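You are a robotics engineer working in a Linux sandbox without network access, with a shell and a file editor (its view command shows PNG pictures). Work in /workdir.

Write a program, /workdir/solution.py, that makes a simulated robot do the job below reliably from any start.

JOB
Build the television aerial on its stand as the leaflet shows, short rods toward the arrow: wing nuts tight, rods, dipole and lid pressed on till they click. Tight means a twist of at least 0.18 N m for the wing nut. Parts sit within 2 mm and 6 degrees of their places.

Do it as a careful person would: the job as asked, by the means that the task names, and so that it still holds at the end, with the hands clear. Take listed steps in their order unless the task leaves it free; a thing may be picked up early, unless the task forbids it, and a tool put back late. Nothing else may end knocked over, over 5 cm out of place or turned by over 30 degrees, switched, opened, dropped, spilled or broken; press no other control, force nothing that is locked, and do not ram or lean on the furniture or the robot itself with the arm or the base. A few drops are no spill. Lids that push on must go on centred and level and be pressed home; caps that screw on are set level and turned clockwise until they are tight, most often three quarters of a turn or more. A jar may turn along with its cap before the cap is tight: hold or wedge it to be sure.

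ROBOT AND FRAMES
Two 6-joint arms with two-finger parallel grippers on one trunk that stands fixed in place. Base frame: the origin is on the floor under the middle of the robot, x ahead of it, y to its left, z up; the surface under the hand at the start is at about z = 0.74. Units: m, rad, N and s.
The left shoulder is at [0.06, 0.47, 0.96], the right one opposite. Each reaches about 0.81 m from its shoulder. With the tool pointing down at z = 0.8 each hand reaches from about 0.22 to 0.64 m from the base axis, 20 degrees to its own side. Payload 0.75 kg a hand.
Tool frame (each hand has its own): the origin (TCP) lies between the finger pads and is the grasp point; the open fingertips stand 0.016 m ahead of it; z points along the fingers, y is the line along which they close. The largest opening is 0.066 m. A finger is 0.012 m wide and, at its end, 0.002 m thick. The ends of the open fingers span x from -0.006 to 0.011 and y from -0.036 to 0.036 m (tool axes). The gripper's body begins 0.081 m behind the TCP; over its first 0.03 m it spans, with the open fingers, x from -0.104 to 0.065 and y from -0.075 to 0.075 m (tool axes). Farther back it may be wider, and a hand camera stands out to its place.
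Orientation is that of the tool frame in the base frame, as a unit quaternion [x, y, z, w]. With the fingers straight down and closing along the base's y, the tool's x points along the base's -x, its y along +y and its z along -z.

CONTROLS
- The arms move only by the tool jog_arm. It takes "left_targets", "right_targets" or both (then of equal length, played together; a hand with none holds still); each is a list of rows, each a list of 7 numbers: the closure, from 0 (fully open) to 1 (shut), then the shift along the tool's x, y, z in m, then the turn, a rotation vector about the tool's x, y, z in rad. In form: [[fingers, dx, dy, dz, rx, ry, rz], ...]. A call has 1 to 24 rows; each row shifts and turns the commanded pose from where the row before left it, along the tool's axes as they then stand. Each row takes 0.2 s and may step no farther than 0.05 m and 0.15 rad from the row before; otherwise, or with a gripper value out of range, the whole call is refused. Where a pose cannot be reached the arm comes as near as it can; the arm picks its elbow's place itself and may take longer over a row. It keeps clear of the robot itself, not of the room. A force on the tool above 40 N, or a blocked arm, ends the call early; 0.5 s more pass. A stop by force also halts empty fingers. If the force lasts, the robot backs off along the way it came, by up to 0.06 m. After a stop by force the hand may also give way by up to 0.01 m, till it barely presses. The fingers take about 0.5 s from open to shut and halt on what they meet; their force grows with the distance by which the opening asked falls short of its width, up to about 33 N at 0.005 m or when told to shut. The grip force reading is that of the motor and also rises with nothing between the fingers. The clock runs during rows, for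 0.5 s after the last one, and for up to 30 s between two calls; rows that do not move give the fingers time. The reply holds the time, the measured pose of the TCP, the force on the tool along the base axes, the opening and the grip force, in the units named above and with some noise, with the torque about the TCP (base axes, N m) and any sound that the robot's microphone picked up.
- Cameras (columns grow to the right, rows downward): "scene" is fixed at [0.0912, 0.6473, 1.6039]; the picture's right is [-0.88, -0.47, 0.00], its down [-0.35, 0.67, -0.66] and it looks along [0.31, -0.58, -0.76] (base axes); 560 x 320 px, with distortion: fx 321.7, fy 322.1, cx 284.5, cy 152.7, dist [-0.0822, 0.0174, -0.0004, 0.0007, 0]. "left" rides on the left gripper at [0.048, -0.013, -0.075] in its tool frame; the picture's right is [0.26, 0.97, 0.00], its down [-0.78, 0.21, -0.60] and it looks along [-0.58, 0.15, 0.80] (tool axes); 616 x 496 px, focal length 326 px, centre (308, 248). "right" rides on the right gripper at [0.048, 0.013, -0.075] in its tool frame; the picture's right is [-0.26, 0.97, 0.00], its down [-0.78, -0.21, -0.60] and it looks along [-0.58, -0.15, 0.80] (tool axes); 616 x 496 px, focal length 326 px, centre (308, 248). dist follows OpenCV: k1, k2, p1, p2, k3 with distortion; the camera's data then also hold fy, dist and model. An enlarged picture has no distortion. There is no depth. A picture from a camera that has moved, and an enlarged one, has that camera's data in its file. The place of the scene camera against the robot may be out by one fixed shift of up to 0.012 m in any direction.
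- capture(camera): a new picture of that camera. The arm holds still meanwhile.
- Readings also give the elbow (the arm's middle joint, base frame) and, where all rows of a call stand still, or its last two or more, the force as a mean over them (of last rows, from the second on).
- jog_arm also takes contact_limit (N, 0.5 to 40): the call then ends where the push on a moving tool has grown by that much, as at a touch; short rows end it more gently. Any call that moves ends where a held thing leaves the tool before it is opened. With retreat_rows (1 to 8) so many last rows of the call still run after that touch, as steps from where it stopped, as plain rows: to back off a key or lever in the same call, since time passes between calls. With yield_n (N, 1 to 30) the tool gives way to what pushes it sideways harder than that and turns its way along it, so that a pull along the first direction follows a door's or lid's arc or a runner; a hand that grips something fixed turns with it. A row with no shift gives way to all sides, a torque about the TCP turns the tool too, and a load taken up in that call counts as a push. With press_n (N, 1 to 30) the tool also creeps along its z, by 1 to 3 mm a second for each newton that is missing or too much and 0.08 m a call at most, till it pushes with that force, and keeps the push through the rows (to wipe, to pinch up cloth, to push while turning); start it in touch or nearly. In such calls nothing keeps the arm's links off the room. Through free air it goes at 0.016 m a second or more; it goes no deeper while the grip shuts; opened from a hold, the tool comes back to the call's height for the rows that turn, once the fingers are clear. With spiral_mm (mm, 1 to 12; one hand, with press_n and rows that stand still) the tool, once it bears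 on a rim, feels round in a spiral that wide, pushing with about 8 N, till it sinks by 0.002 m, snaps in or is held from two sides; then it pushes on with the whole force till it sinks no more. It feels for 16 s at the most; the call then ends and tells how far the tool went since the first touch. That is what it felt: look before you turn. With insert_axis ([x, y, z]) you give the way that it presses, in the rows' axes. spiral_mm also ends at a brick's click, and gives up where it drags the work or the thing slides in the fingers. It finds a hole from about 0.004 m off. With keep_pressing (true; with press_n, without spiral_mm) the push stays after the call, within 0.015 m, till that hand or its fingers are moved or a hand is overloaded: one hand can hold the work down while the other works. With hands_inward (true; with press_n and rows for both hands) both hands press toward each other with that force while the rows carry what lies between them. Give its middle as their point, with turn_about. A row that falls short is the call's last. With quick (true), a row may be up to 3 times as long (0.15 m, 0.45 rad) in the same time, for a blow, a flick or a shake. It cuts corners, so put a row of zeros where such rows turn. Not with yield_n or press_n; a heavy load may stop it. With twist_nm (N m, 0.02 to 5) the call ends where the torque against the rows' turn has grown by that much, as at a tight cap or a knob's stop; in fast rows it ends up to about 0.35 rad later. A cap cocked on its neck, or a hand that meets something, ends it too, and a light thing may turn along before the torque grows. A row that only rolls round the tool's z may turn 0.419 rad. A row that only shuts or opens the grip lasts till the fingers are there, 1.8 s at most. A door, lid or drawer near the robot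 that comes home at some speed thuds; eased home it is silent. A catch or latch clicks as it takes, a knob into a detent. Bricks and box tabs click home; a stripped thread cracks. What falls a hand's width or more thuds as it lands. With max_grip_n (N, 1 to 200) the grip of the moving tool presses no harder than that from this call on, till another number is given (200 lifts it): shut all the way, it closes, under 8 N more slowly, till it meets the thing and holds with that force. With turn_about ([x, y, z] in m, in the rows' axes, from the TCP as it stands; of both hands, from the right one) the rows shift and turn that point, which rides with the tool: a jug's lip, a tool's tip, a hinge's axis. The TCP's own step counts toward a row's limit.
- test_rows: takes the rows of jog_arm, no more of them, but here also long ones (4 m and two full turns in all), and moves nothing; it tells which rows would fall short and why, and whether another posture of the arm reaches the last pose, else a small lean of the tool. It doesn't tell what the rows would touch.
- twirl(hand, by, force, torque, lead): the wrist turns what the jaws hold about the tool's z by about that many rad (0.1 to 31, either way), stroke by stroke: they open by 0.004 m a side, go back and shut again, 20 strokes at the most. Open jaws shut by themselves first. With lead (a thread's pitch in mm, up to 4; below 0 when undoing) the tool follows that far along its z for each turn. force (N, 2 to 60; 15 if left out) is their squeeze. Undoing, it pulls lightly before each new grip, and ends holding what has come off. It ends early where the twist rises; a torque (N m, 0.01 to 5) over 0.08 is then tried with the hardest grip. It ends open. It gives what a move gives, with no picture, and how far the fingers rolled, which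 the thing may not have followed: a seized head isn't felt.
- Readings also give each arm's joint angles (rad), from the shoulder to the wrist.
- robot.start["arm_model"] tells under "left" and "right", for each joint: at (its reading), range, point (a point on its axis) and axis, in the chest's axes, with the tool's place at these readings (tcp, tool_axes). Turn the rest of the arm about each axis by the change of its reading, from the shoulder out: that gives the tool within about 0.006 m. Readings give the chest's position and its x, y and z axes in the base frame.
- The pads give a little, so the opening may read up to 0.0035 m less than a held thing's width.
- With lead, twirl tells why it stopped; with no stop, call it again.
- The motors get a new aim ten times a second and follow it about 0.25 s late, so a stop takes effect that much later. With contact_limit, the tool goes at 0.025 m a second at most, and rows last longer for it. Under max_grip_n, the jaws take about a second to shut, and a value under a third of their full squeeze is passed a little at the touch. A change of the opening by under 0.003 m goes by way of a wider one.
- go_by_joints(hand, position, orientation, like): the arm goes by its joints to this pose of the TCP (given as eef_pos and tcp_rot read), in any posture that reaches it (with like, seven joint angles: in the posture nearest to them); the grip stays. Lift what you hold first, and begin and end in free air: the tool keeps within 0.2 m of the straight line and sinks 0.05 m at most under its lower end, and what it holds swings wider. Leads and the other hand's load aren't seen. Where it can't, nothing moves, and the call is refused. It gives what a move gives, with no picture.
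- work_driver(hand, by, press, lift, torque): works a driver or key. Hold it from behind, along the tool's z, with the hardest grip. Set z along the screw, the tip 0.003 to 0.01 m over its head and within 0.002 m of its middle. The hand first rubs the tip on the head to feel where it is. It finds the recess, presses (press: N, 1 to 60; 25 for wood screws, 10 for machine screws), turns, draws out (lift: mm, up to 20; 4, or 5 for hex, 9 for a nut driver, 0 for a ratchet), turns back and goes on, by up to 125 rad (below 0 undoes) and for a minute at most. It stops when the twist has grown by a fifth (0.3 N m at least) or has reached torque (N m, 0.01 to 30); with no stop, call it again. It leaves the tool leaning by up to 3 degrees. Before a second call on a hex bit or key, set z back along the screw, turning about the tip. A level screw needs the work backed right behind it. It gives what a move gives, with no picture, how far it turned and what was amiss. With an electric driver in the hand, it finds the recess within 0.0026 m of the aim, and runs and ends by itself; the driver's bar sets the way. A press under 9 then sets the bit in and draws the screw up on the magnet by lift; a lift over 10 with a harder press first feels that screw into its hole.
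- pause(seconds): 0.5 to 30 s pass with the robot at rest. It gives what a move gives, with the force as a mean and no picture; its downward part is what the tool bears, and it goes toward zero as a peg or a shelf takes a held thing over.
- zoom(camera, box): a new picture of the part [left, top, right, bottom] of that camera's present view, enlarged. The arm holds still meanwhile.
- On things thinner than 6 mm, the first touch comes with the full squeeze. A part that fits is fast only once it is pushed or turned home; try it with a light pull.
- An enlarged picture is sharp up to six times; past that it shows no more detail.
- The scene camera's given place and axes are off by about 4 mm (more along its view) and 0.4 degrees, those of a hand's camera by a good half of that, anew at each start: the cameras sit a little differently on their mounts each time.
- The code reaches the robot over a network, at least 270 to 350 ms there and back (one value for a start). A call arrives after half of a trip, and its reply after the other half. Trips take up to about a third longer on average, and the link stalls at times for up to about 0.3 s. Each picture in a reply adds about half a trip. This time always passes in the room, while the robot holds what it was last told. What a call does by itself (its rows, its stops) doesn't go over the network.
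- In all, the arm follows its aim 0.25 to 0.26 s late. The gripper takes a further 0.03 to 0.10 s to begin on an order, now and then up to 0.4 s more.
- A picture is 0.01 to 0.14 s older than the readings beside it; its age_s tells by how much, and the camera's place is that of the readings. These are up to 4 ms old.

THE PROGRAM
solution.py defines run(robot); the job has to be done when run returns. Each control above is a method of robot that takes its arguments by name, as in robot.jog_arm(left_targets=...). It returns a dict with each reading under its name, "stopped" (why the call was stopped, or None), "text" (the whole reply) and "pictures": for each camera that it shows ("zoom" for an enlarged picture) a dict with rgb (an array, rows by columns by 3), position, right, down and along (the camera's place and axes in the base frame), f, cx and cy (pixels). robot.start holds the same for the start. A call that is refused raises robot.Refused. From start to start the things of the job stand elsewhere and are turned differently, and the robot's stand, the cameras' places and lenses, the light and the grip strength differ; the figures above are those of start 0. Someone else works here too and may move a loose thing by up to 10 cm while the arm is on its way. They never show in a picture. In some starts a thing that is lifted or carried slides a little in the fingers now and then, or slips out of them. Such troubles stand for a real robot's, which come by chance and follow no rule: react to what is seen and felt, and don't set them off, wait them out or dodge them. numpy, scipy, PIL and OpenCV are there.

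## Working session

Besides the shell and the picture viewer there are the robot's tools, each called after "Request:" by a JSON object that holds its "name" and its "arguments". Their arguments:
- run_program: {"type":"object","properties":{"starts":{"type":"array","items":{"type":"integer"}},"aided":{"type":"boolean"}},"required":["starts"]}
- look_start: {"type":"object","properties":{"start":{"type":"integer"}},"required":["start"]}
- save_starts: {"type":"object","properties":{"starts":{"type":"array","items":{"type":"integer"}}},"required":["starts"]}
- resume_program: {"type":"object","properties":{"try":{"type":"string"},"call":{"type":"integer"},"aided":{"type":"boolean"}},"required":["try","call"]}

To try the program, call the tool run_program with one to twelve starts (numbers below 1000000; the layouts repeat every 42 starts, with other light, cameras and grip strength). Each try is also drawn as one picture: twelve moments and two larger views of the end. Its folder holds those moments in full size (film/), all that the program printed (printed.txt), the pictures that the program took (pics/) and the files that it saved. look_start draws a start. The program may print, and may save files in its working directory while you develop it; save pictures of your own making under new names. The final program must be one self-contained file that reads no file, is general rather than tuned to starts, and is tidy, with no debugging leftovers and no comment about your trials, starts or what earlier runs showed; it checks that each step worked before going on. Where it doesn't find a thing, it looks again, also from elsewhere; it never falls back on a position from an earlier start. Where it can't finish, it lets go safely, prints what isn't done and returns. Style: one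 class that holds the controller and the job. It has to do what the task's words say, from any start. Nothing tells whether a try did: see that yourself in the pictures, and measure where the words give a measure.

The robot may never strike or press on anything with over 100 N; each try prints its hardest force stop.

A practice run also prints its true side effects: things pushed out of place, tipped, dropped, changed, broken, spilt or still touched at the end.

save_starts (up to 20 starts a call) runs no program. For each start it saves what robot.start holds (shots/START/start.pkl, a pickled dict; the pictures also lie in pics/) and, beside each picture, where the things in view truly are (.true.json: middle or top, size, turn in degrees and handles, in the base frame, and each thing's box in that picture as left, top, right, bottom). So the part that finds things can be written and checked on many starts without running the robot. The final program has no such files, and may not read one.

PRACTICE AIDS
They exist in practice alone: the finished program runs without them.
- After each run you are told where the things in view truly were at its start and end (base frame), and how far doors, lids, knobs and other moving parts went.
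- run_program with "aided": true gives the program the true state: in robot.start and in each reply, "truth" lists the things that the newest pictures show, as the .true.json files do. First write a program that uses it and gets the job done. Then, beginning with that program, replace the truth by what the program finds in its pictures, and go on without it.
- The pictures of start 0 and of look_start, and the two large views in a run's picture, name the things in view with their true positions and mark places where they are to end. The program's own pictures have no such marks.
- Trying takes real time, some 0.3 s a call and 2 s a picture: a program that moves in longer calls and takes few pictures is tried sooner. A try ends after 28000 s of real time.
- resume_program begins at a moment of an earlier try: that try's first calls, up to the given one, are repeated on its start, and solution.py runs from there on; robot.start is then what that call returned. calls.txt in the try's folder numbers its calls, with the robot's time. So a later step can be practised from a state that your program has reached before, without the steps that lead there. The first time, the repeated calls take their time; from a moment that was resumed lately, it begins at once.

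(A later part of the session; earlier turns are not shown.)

```bash
cd /workdir && cat src/e_plan.py src/c_parts.py
```

```text
# ---------------------------------------------------------------- room for the hand
BODY = assemble(box(-16, 26, -77, 77, -96, -70) + box(24, 68, -26, 26, -92, -66) + box(-35, 32, -30, 30, -215, -60)
                + box(-114, -33, -24, 24, -143, -98))
ROBOT = np.array([(x, y, 0.835) for x in (0.08, 0.13, 0.175) for y in np.arange(-0.7, 0.7, 0.01)]
                 + [(0.06 + 0.07 * np.cos(a), y + 0.07 * np.sin(a), z) for y in (-0.47, 0.47)
                    for a in np.arange(-2, 2.1, 0.25) for z in np.arange(0.85, 1.0, 0.015)])
EASEL = np.array([(0.2 + 0.35 * z, y, z) for y in np.arange(-0.25, 0.25, 0.012) for z in np.arange(0, 0.24, 0.015)])
WALL = np.array([(x, -0.785, z) for x in np.arange(-0.3, 0.45, 0.02) for z in np.arange(0, 0.5, 0.02)])
PARKED = np.array([-0.1, -0.15, 1.55, 0, 1.65, 0])


def surface_points(shape):
    """Points along the edges and across the faces of a shape's solids."""
    points = []
    for solid in shape.solids:
        on = np.abs(solid.corners @ solid.planes[:, :3].T - solid.planes[:, 3]) < 1e-6
        for (a, faces_a), (b, faces_b) in itertools.combinations(zip(solid.corners, on), 2):
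            if (faces_a & faces_b).any():
                points.append(np.linspace(a, b, int(norm(a - b) / 0.004) + 2))
    points = np.vstack(points)
    return points[np.unique(np.round(points / 0.002), axis=0, return_index=True)[1]]


CLOUDS = {kind: surface_points(shape) for kind, shape in SHAPES.items()}


def boxed(points, low, high):
    """Those of the points that lie in a box."""
    x, y, z = points.T
    return points.compress((x > low[0]) & (x < high[0]) & (y > low[1]) & (y < high[1]) & (z > low[2]) & (z < high[2]), 0)


def around(points, middle, reach):
    return boxed(points, middle - reach, middle + reach)


def distance(shape, points, far=0.03):
    """About how far the nearest of the points is from a shape, in its frame; far at the most."""
    points = boxed(points, shape.corners.min(0) - far, shape.corners.max(0) + far)
    return float((shape.planes[..., :3] @ points.T - shape.planes[..., 3:]).max(1).min(initial=far))


def lowest(shape, T):
    return float((shape.corners @ T[2, :3]).min() + T[2, 3])


def fingertips_low(T, width):
    return min(lowest(FINGERS[s], T @ shift(y=s * width / 2)) for s in (-1, 1))


def hand_room(T, width, points):
    """The room that the hand has to spare among the points; the body needs more of it than the fingers."""
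    p = move(inv(T), points)
    body = min(distance(BODY, p), lowest(BODY, T) - MAT)
    p[:, 1] = np.abs(p[:, 1]) - width / 2
    return min(distance(FINGERS[1], p) - 0.001, (body - 0.005) / 2)


def arm_room(hand, q, points):
    wrist, elbow = links(hand, q)[0][[4, 2], :3, 3]
    p = points.compress(points[:, 2] > min(wrist[2], elbow[2]) - 0.07, 0) - elbow
    along = wrist - elbow
    aside = p - np.outer(np.clip(p @ along / (along @ along), 0, 1), along)
    return float(np.linalg.norm(aside, axis=1).min(initial=1)) - 0.04


def lean(T):
    """How far the fingers are from pointing down."""
    return np.pi - tilt(T)


def strain(q, T):
    """How poor a posture is for fine work: a stretched arm, a leaning hand, joints near their ends."""
    if q is None or q[2] < 0.56 or lean(T) > 72 * DEG:
        return np.inf
    ends = np.maximum(0.3 - np.minimum(q - LOWEST, HIGHEST - q), 0)
    return (max(1.1 - q[2], 0) / 0.3) ** 2 + (lean(T) / (35 * DEG)) ** 2 + 10 * float(ends @ ends) + 80 * ends[5] ** 2 + 0.1 * q[3] ** 2


# ---------------------------------------------------------------- how the parts can be held, and where they go
def grips(point, width, yaw=0, fits=True, cost=0.0, pitches=range(-48, 49, 8), rolls=(0,), depth=5.0, spare=5.0):
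    """Ways to pinch a point of a part (mm and degrees), the fingertips at most depth below it.

    With those that fit it can be mounted, even if the fingertips are some spare mm deeper."""
    found = []
    for flip, pitch, roll in itertools.product((0, 180), pitches, rolls):
        R = tool_axes((yaw + flip) * DEG, pitch * DEG, roll * DEG)
        G = frame(R, np.array(point) * MM - R @ PAD)
        too_deep = (point[2] - depth) * MM - fingertips_low(G, width * MM) if fits else 0
        found.append(Rec(G=lifted(G, max(too_deep, 0)), width=width * MM, fits=fits, cost=cost, spare=spare * MM))
    return found


def pinches(point, width, axis):
    """Ways from all round to pinch a point of a part along one of its axes, for a part that has fallen over."""
    pitches = [pitch for pitch in range(-180, 180, 15) if abs(pitch) > 48 or axis == 'z']
    return grips(point, width, 90 * (axis == 'x'), False, 0.5, pitches, (90 * (axis == 'z'),))


def taps(top):
    """Ways to set the shut fingertips on the middle of a part that is so many mm high."""
    found = []
    for yaw, pitch in itertools.product(range(0, 360, 30), range(-45, 46, 15)):
        R = tool_axes(yaw * DEG, pitch * DEG, 0)
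        corners = np.vstack([FINGERS[s].corners for s in (-1, 1)]) @ R.T
        found.append(frame(R, top * MM * UP - corners[corners[:, 2] < corners[:, 2].min() + 0.001].mean(0)))
    return found


ALL_ROUND = range(-180, 180, 15)
TAPS = {'lid': taps(26), **dict.fromkeys(ROD_LENGTHS, taps(24))}
ROD_GRIPS = grips((0, 0, 18.5), 14, 90, depth=7, spare=2.5) + [grip for s in (-1, 1) for grip in (
    grips((0, 24 * s, 16), 9.7, 90, cost=2.5, pitches=range(-32, 33, 16), rolls=(-15, 0, 15), depth=8)
    + grips((0, 24 * s, 16), 9.7, 90, False, 0.5, pitches=(-24, 0, 24), rolls=[r for r in ALL_ROUND if abs(r) > 15])
    + grips((0, 52 * s, 16), 9.7, 90, False, 2.5, pitches=range(-48, 49, 24), rolls=(-30, 0, 30, -90, 90, 180)))]
GRIPS = {
    'boom': grips((8, 0, 8.5), 15, depth=6) + pinches((8, 0, 7.5), 15, 'z'),
    'clamp': grips((0, 0, 7.5), 22.2) + pinches((0, 0, 6), 12, 'z') + [
        grip for s in (-1, 1) for grip in grips((23 * s, 0, 7.5), 22.2, fits=False, cost=0.7)
        + grips((31 * s, 0, 7.5), 22.2, fits=False, cost=1.7) + pinches((23 * s, 0, 6), 22.2, 'y')],
    'nut': grips((0, 0, 5), 14.5, depth=3.8) + grips((0, 0, 12), 31.5, 90, False, 0.5, ALL_ROUND) + pinches((0, 0, 4.5), 14.5, 'y')
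        + [grip for y in (-7, 7) for grip in grips((0, y, 4.5), 9, 0, False, 3.0, ALL_ROUND, (90,))],
    'bracket': grips((-4.5, 0, 21), 14.8) + grips((19.5, 0, 53), 14.8, cost=0.7) + [
        grip for x, top in STEPS[1:] for grip in pinches((x, 0, top - 6), 14.8, 'y') + pinches((x + 3, 0, top - 6), 12, 'z')]
        + grips((43.4, 0, 87), 24, 90, False, 0.5, ALL_ROUND),
    'dipole': grips((0, 0, 20), 44.6, 90, depth=3.5) + grips((0, 0, 20), 54, cost=0.5, depth=3.7)
        + pinches((0, 0, 18.4), 44.6, 'x') + pinches((0, 0, 18.4), 54, 'y') + pinches((14, 9.5, 14), 28, 'z') + pinches((-14, 9.5, 14), 28, 'z')
        + [grip for y in (-60, 60) for grip in grips((0, y, 17), 38.6, 90, False, 2.0, ALL_ROUND)],
    'balun': grips((0, 0, 15), 16, 90, depth=6) + grips((0, 0, 15), 21.2, depth=6)
        + pinches((0, 0, 11), 16, 'x') + pinches((0, 0, 11), 21.2, 'y') + pinches((0, 0, 0.6), 28, 'x') + pinches((0, 0, 0.6), 38, 'y'),
    'lid': grips((0, 0, 14), 44, 90, depth=7) + grips((0, 0, 14), 54, cost=0.5, depth=7)
        + pinches((0, 0, 12), 44, 'x') + pinches((0, 0, 12), 54, 'y'),
    **dict.fromkeys(ROD_LENGTHS, ROD_GRIPS)}
MIDDLES = {'stand': (0, 0, 10), 'boom': (13, 0, 7.5), 'clamp': (0, 0, 7.5), 'nut': (0, 0, 7), 'bracket': (8, 0, 34), 'dipole': (0, 0, 18), 'balun': (0, 0, 7),
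           'lid': (0, 0, 15), **dict.fromkeys(ROD_LENGTHS, (0, 0, 15))}
SMALL, STRADDLING = ('clamp', 'nut', 'balun', 'lid'), ('dipole', *ROD_LENGTHS)
STROKE, CLEAR, DRIVE, CLENCH, HUB, WINGS = np.pi + 0.65, 0.042, 0.0185, 0.0135, 14.5 * MM, 0.018
TUMBLES = [(np.array([np.eye(3)] + [turn(size * axis) for axis in spokes(UP, 16)[:16]]),
            np.array([turn(size * axis) for axis in np.vstack([np.eye(3), -np.eye(3)])])) for size in (0.05, 0.01, 0.002)]


def resting(kind, R):
    """The pose into which a part falls when it is let go on a level surface (z = 0), turned by R."""
    corners = SHAPES[kind].corners - np.array(MIDDLES[kind]) * MM
    for tips, rolls in TUMBLES:
        for _ in range(200):
            ways = np.vstack([tips @ R, R @ rolls])
            best = np.argmax((ways[:, 2] @ corners.T).min(1) - 1e-7 * (np.arange(len(ways)) > 0))
            R = ways[best]
            if not best:
                break
    return grounded(kind, R)


def grounded(kind, R):
    return lifted(frame(R), -lowest(SHAPES[kind], frame(R)))


def righting(kind, G, width):
    """The ways to set a part that is held so down on z = 0, first those in which it falls least and ends most nearly upright."""
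    upright, middle = grounded(kind, np.eye(3)), np.append(np.array(MIDDLES[kind]) * MM, 1)
    options = [Rec(held=upright, lands=upright, cost=lean(G))] if lean(G) < 48.5 * DEG else []
    for bearing, drop in itertools.product(() if options else np.arange(8) * np.pi / 4, (0, 0.012)):
        turns = {slant: ry(slant) @ rz(bearing) @ DOWN @ G[:3, :3].T for slant in np.arange(10, 71, 5) * DEG}
        for slant in sorted(turns, key=lambda slant: -turns[slant][2, 2]):
            held = lifted(grounded(kind, turns[slant]), drop)
            if lowest(BODY, held @ G) > 0.007 and fingertips_low(held @ G, width + 0.008) > 0.001 and (held - upright)[2] @ middle < 0.04:
                lands = max((resting(kind, ry(error) @ turns[slant]) for error in (-6 * DEG, 3 * DEG)), key=tilt)
                cost = 8 * tilt(lands) + 2 * tilt(inv(lands) @ held) + (held - lands)[2] @ middle / 0.006 + slant
                options.append(Rec(held=held, lands=lands, cost=cost))
                break
    return sorted(options, key=lambda option: option.cost)


def leaflet_step(kind, on, x, z, first, turns=2, thread=0.0):
    """A part's seat (mm) on another, how far above it they first meet, in how many ways it can be turned there,
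    and how far it is screwed down from there. The held part goes no lower than floor, and is pressed with force at most."""
    seats = [frame(rz(2 * np.pi * k / turns), (x * MM, 0, z * MM)) for k in range(turns)]
    floor, force = (-2, 11) if kind in ROD_LENGTHS else (3.5 if kind == 'lid' else -5, 24)
    return Rec(kind=kind, on=on, seats=seats, first=first * MM, thread=thread * MM, floor=floor * MM, force=force, clicks=kind in ('lid', *STRADDLING))


LEAFLET = [leaflet_step(*entry) for entry in (
    ('boom', 'stand', -10.1, 85.8, 26.2, 1), ('clamp', 'boom', 0, 6, 11.2),
    ('nut', 'boom', -25, 23.6, 2.6, 18, 5.6), ('nut', 'boom', 25, 23.6, 2.6, 18, 5.6),
    ('bracket', 'boom', -220.5, 5.5, 13, 1), ('nut', 'boom', -265, 25.4, 2.6, 18, 6.9),
    ('dipole', 'boom', -125, 5.2, 9.8), ('balun', 'dipole', 0, 23, 5), ('lid', 'dipole', 0, 22, 6),
    *[('reflector', 'bracket', x, top - 9.1, 9.1) for x, top in STEPS],
    *[(kind, 'boom', x, 5.9, 9.1) for kind, places in (('red', (-68, 70)), ('yellow', (125, 180)), ('green', (235, 290))) for x in places])]


def effort(hand, T):
    return strain(inverse(hand, T, 0.04), T)


def posture_cost(hand, T, width, points, rise=0.008):
    """How hard it is to work with the tool at T, to come to it along the fingers and to rise from it."""
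    cost = effort(hand, T)
    if cost == np.inf or inverse(hand, lifted(T, rise), 0.02) is None or inverse(hand, backed(T, 0.05), 0.02) is None:
        return np.inf
    near = around(points, backed(T, 0.06)[:3, 3], 0.17)
    room = np.inf
    for U in (T, backed(T, 0.02), backed(T, 0.045), lifted(T, rise)):
        room = min(room, hand_room(U, width, near))
        if room < 0:
            return np.inf
    if arm_room(hand, inverse(hand, T), points) < 0.005:
        return np.inf
    return cost + 2 * max(1 - room / 0.003, 0)


def skews(kind, grip, bold=False):
    """By how much (degrees) the jaws may be twisted and tipped against a grip. Small parts turn into line, and a nut's hub is round."""
    if bold:
        return list(itertools.product((0, 12, -12, 24, -24, 36, -36, 48, -48), (0, 8, -8, 16, -16, 24, -24)))[1:]
    if kind == 'nut':
        return [(twist, 0) for twist in (0, 14, -14, 28, -28, 42, -42)[:7 if grip.fits else 3]]
    return [(0, 0), (10, 0), (-10, 0)][:3 if kind in SMALL else 1]


def pick_option(hand, grip, kind, T, points, bold=False):
    """The best way to take a part that lies at T with this grip.

    A nut that lies on its side is taken with level jaws, and by its wings with the fingertips on the ground."""
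    rolled_over = kind == 'nut' and abs(T[2, 1]) > 0.7
    plain, best = T @ frame(rz(-math.atan(T[2, 0] / T[2, 1]) if rolled_over else 0)) @ grip.G, None
    if lean(plain) > 53 * DEG or norm(plain[:2, 3] - SHOULDER[hand][:2]) > 0.76 or (rolled_over and abs(plain[2, 1]) > 0.5):
        return None
    floor, own, pad = max(lowest(SHAPES[kind], T), TABLE), move(T, CLOUDS[kind]), move(plain, PAD)
    groping = rolled_over and grip.width > 0.03
    for twist, tip in skews(kind, grip, bold):
        cost = grip.cost + abs(twist) / (35 if kind == 'nut' and grip.fits else 12) + abs(tip) / 6
        tool = turned(turned(plain, tip * DEG * np.cross(plain[:3, 1], UP), pad), twist * DEG * UP, pad) if twist or tip else plain
        if cost + effort(hand, tool) >= (best.cost if best else np.inf):
            continue
        p = move(inv(tool), own)
        between = np.abs(p[(np.abs(p[:, 0] - PAD[0]) < 0.007) & (np.abs(p[:, 2] - 0.008) < 0.008), 1])
        width = max(grip.width, 2 * between.max(initial=0)) if twist or tip else grip.width
        for gap, more in ((0.007, 0), (0.011, 0.2), (0.004, 0.8)):
            opening = min(width + 2 * gap, OPENING)
            higher = max(floor + 0.0012 - fingertips_low(tool, opening), -0.005 if groping else 0)
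            if higher < (0.004 if tip else 0.003):
                total = cost + more + posture_cost(hand, lifted(tool, higher), opening, np.vstack([points, own]))
                if total < (best.cost if best else np.inf):
                    best = Rec(cost=total, hand=hand, grip=grip, G=inv(T) @ lifted(tool, higher), opening=opening,
                               skew=(twist, tip), groping=groping, stage=None)
                    break
    return best


def transfer_picks(kind, T, points, bold=False):
    """All the ways to take a part that lies at T; the bold ones meet a small part at a slant."""
    if kind in SMALL or not bold:
        for grip in sorted(GRIPS[kind], key=lambda grip: lean(T @ grip.G)):
            yield from filter(None, (pick_option(hand, grip, kind, T, points, bold) for hand in HANDS))


def pressing_way(kind, T, points):
    """The best way to press home a part that sits at T: with the shut fingertips, or in the grip where it has no free top."""
    if kind in TAPS:
        ways = [Rec(cost=posture_cost(hand, T @ G, 0, points), hand=hand, G=G, opening=0) for hand in HANDS for G in TAPS[kind]]
    else:
        ways = [pick_option(hand, grip, kind, T, points) for hand in HANDS for grip in GRIPS[kind] if grip.fits]
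    return min((way for way in ways if way and way.cost < np.inf), key=lambda way: way.cost, default=None)


def easiest_pick(kind, T, points):
    """The cost of the easiest way to take a part, or of the first that is easy enough."""
    least = np.inf
    for option in itertools.chain(transfer_picks(kind, T, points), transfer_picks(kind, T, points, True)):
        least = min(least, option.cost)
        if least < 2:
            break
    return least


def seat_option(hand, G, width, step, fixture, points):
    """The cost and the seat that suit a part held so best."""
    ranked = sorted((effort(hand, fixture @ seat @ G), k) for k, seat in enumerate(step.seats) if lean(G) < 53 * DEG)
    costs = [(posture_cost(hand, fixture @ step.seats[k] @ G, width + 0.007, points, step.first + 0.008), k)
             for cost, k in ranked[:4] if cost < np.inf]
    cost, k = min(costs, default=(np.inf, 0))
    return cost, step.seats[k]


def direct_way(kind, T, points, seatings):
    """The best pick of a part at T after which it can be mounted at once."""
    best = None
    for seating in seatings:
        if best and seating.cost + seating.grip.cost >= best.cost:
            break
        option = pick_option(seating.hand, seating.grip, kind, T, points)
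        if option and (best is None or option.cost + seating.cost < best.cost):
            best = option
            best.cost += seating.cost
    return best


def rolled(T, angle):
    """The tool's pose when the middle of the fingers is on the axis of T and they are rolled about it."""
    return T @ frame(rz(angle)) @ shift(x=-PAD[0])


def turning_way(hand, seat, points):
    """The best posture for spinning a nut down to its seat by rolling the wrist: the joints at the middle of a stroke."""
    near, best = around(points, seat, 0.25), None
    rolls = np.arange(-11, 12) * STROKE / 15
    for slant, bearing in [(0, 0)] + list(itertools.product(np.arange(5, 31, 5) * DEG, np.arange(12) * 30 * DEG)):
        R = rz(bearing) @ ry(slant) @ DOWN
        for higher in (0, 0.003):
            tips = max(0.002 + 0.023 * math.sin(slant), 0.007) + higher
            T = frame(R, seat + WINGS * UP - (0.0157 - (WINGS - tips) / math.cos(slant)) * R[:, 2])
            q = inverse(hand, T, -0.2)
            if q is None:
                continue
            q[5] = 0
            T = forward(hand, q)
            cost = effort(hand, T) + (slant / 0.3) ** 2 + higher / 0.01
            if cost >= (best.cost if best else np.inf) or inverse(hand, backed(T, 0.04), 0.02) is None or arm_room(hand, q, points) < 0.005:
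                continue
            rooms = np.array([hand_room(rolled(T, roll), CLEAR, near) for roll in rolls])
            for k in range(len(rolls) - 15):
                total, middle = cost + 3 * max(1 - rooms[k:k + 16].min() / 0.003, 0) ** 2, (rolls[k] + rolls[k + 15]) / 2
                if total + 0.1 * abs(middle) < (best.cost if best else np.inf):
                    best = Rec(cost=total + 0.1 * abs(middle), hand=hand, T=T @ frame(rz(middle)), room=rooms[k:k + 16].min())
    return best
def legs(length, height):
    """The two legs of a clip, which straddle the boom."""
    return [p for s in (-1, 1) for p in prism([(s * 11.1, 0), (s * 9.7, 0), (s * 7.9, 1.6), (s * 7.9, height), (s * 11.1, height)],
                                              -length, length, 'x', w=0.6)]


def stud(x, foot, top):
    return tube((x, 0, foot), (x, 0, top - 1), 2.8, ends=(0.5, 0)) + ring((x, 0, top), 2.0, rim=True)


def rod_shape(half):
    return (box(-7, 7, -11.1, 11.1, 9.1, 23, 1.3, w=2) + legs(7, 9.1) + tube((0, 0, 9.1), (0, 0, 4.5), 1.9, 0.6, ends=(0, 0), vague=0.3)
            + [p for s in (-1, 1) for p in tube((0, s * 11.1, 16), (0, s * half, 16), 4.95, ends=(1, 5), vague=0.7)])


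def stand_shape():
    arrow = [(89.6, -9.2), (124.6, -9.2), (124.6, -22.4), (155, 0), (124.6, 22.4), (124.6, 9.2), (89.6, 9.2)]
    return (box(-170, 170, -42.5, 42.5, 0, 8.5, 2) + tube((-10.1, 0, 8.5), (-10.1, 0, 79.8), 12.4, ends=(0.5, 0))
            + box(-50.2, 30, -13.3, 13.3, 79.8, 85.8, 1.8) + stud(-35.1, 85.8, 112) + stud(14.9, 85.8, 112)
            + outline([(x, y, 8.6) for x, y in arrow]))


def boom_shape(sides=1.0):
    holes = [ring((x, 0, 15), 3.35 if abs(x) == 25 else 2.37, w=3) for x in (-125, -68, -25, 25, 70, 125, 180, 235, 290)]
    ends = [outline([(x, -7.5, 15), (x, 7.5, 15)]) for x in (-279.5, 305.5)] if sides < 1 else []
    return box(-279.5, 305.5, -7.5, 7.5, 0, 15, w=sides) + stud(-265, 15, 28) + sum(holes + ends, [])


def clamp_shape():
    return (box(-37.5, 37.5, -11.1, 11.1, 9, 12) + box(-37.5, 37.5, -11.1, -7.9, 0, 9) + box(-37.5, 37.5, 7.9, 11.1, 0, 9)
            + [p for x in (-25, 25) for p in ring((x, 0, 12), 3.7, w=2) + ring((x, 0, 9), 3.7, (0, 0, -1), 2)])


def nut_shape():
    wing = [(5.3, 0), (12.25, 4.5), (16, 12.2), (14.5, 19), (9.35, 19), (5.3, 9.5)]
    return (tube((0, 0, 0), (0, 0, 9), 7.26) + ring((0, 0, 9), 3.3) + ring((0, 0, 0), 3.3, (0, 0, -1))
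            + [p for s in (-1, 1) for p in prism([(s * x, z) for x, z in wing], -1.5, 1.5, 'y')])


def bracket_shape():
    pieces = box(-24.6, 25.4, -7.4, 7.4, 9.5, 13) + ring((-44.5, 0, 13), 3.5, w=2)
    for x0, x1 in ((-55.5, -24.6), (25.4, 43.3)):
        pieces += box(x0, x1, -11, 11, 9.5, 13) + box(x0, x1, -11, -8.1, 0, 9.5) + box(x0, x1, 8.1, 11, 0, 9.5)
    for x, top in STEPS:
        pieces += box(x - 12, x + 12, -7.4, 7.4, top - 12, top) + ring((x, 0, top), 2.4, w=2)
        if top > 25:
            pieces += box(x - 12, x - 7, -7, 7, 13, top - 12)
    return pieces


def dipole_shape():
    pieces = (box(-22.3, 22.3, -27, 27, 14.8, 22, 2.7) + box(-18.5, 18.5, -23.5, 23.5, 22, 28) + legs(20, 14.8)
              + outline([(14.5, 19.5, 28), (-14.5, 19.5, 28), (-14.5, -19.5, 28), (14.5, -19.5, 28)]))
    for s in (-1, 1):
        bow = [(16.45 * np.cos(a), s * (108 + 16.45 * np.sin(a)), 17.25) for a in np.linspace(0, np.pi, 5)]
        path = [(16.45, s * 27, 17.25)] + bow + [(-16.45, s * 27, 17.25)]
        for a, b in zip(path, path[1:]):
            pieces += tube(a, b, 2.85, ends=(0, 0), vague=0.6)
    return pieces


def balun_shape():
    return box(-14, 14, -19, 19, 0, 1.3) + box(-8, 8, -10.6, 10.6, -2, 20, 3.4) + ring((0, 14.2, 1.5), 3) + ring((0, -14.2, 1.5), 3)


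def lid_shape():
    return box(-22, 22, -27, 27, 0, 24, 1) + outline([(x, y, 0) for x, y in ((19, 24), (-19, 24), (-19, -24), (19, -24))], (0, 0, -1))


def finger_shape(s, apart=0.0):
    """A finger in the tool's frame, on side s and that many mm from the middle."""
    tip, root, knuckle, carrier = [(x0, x1, s * (apart + y0), s * (apart + y1), z) for x0, x1, y0, y1, z in (
        (-1.5, 8.6, 0.2, 1.7, 15.7), (-17.5, 17.5, 4.5, 22.2, -30), (-27, 28, 6.4, 25, -42), (-33, 29, 8.3, 25, -62))]
    return loft(tip, root) + loft(root, knuckle, w=0) + loft(knuckle, carrier, w=0)


STEPS = ((-4.5, 25), (19.5, 59), (43.4, 93))
ROD_LENGTHS = {'reflector': 139, 'red': 84, 'yellow': 74, 'green': 64}
SHAPES = {kind: assemble(pieces) for kind, pieces in {
    'stand': stand_shape(), 'boom': boom_shape(), 'clamp': clamp_shape(), 'nut': nut_shape(), 'bracket': bracket_shape(),
    'dipole': dipole_shape(), 'balun': balun_shape(), 'lid': lid_shape(),
    **{kind: rod_shape(half) for kind, half in ROD_LENGTHS.items()}}.items()}
FINGERS = {s: assemble(finger_shape(s)) for s in (-1, 1)}
TABLE, MAT, MAT_SIZE, WORK_AREA = 0.740, 0.747, np.array([0.36, 0.9]), np.array([0.33, 0.72])
MAT_SHAPE = assemble(box(-180, 180, -450, 450, -2, 0))
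SINGLE = ('stand', 'boom', 'clamp', 'bracket', 'dipole', 'balun', 'lid')
```

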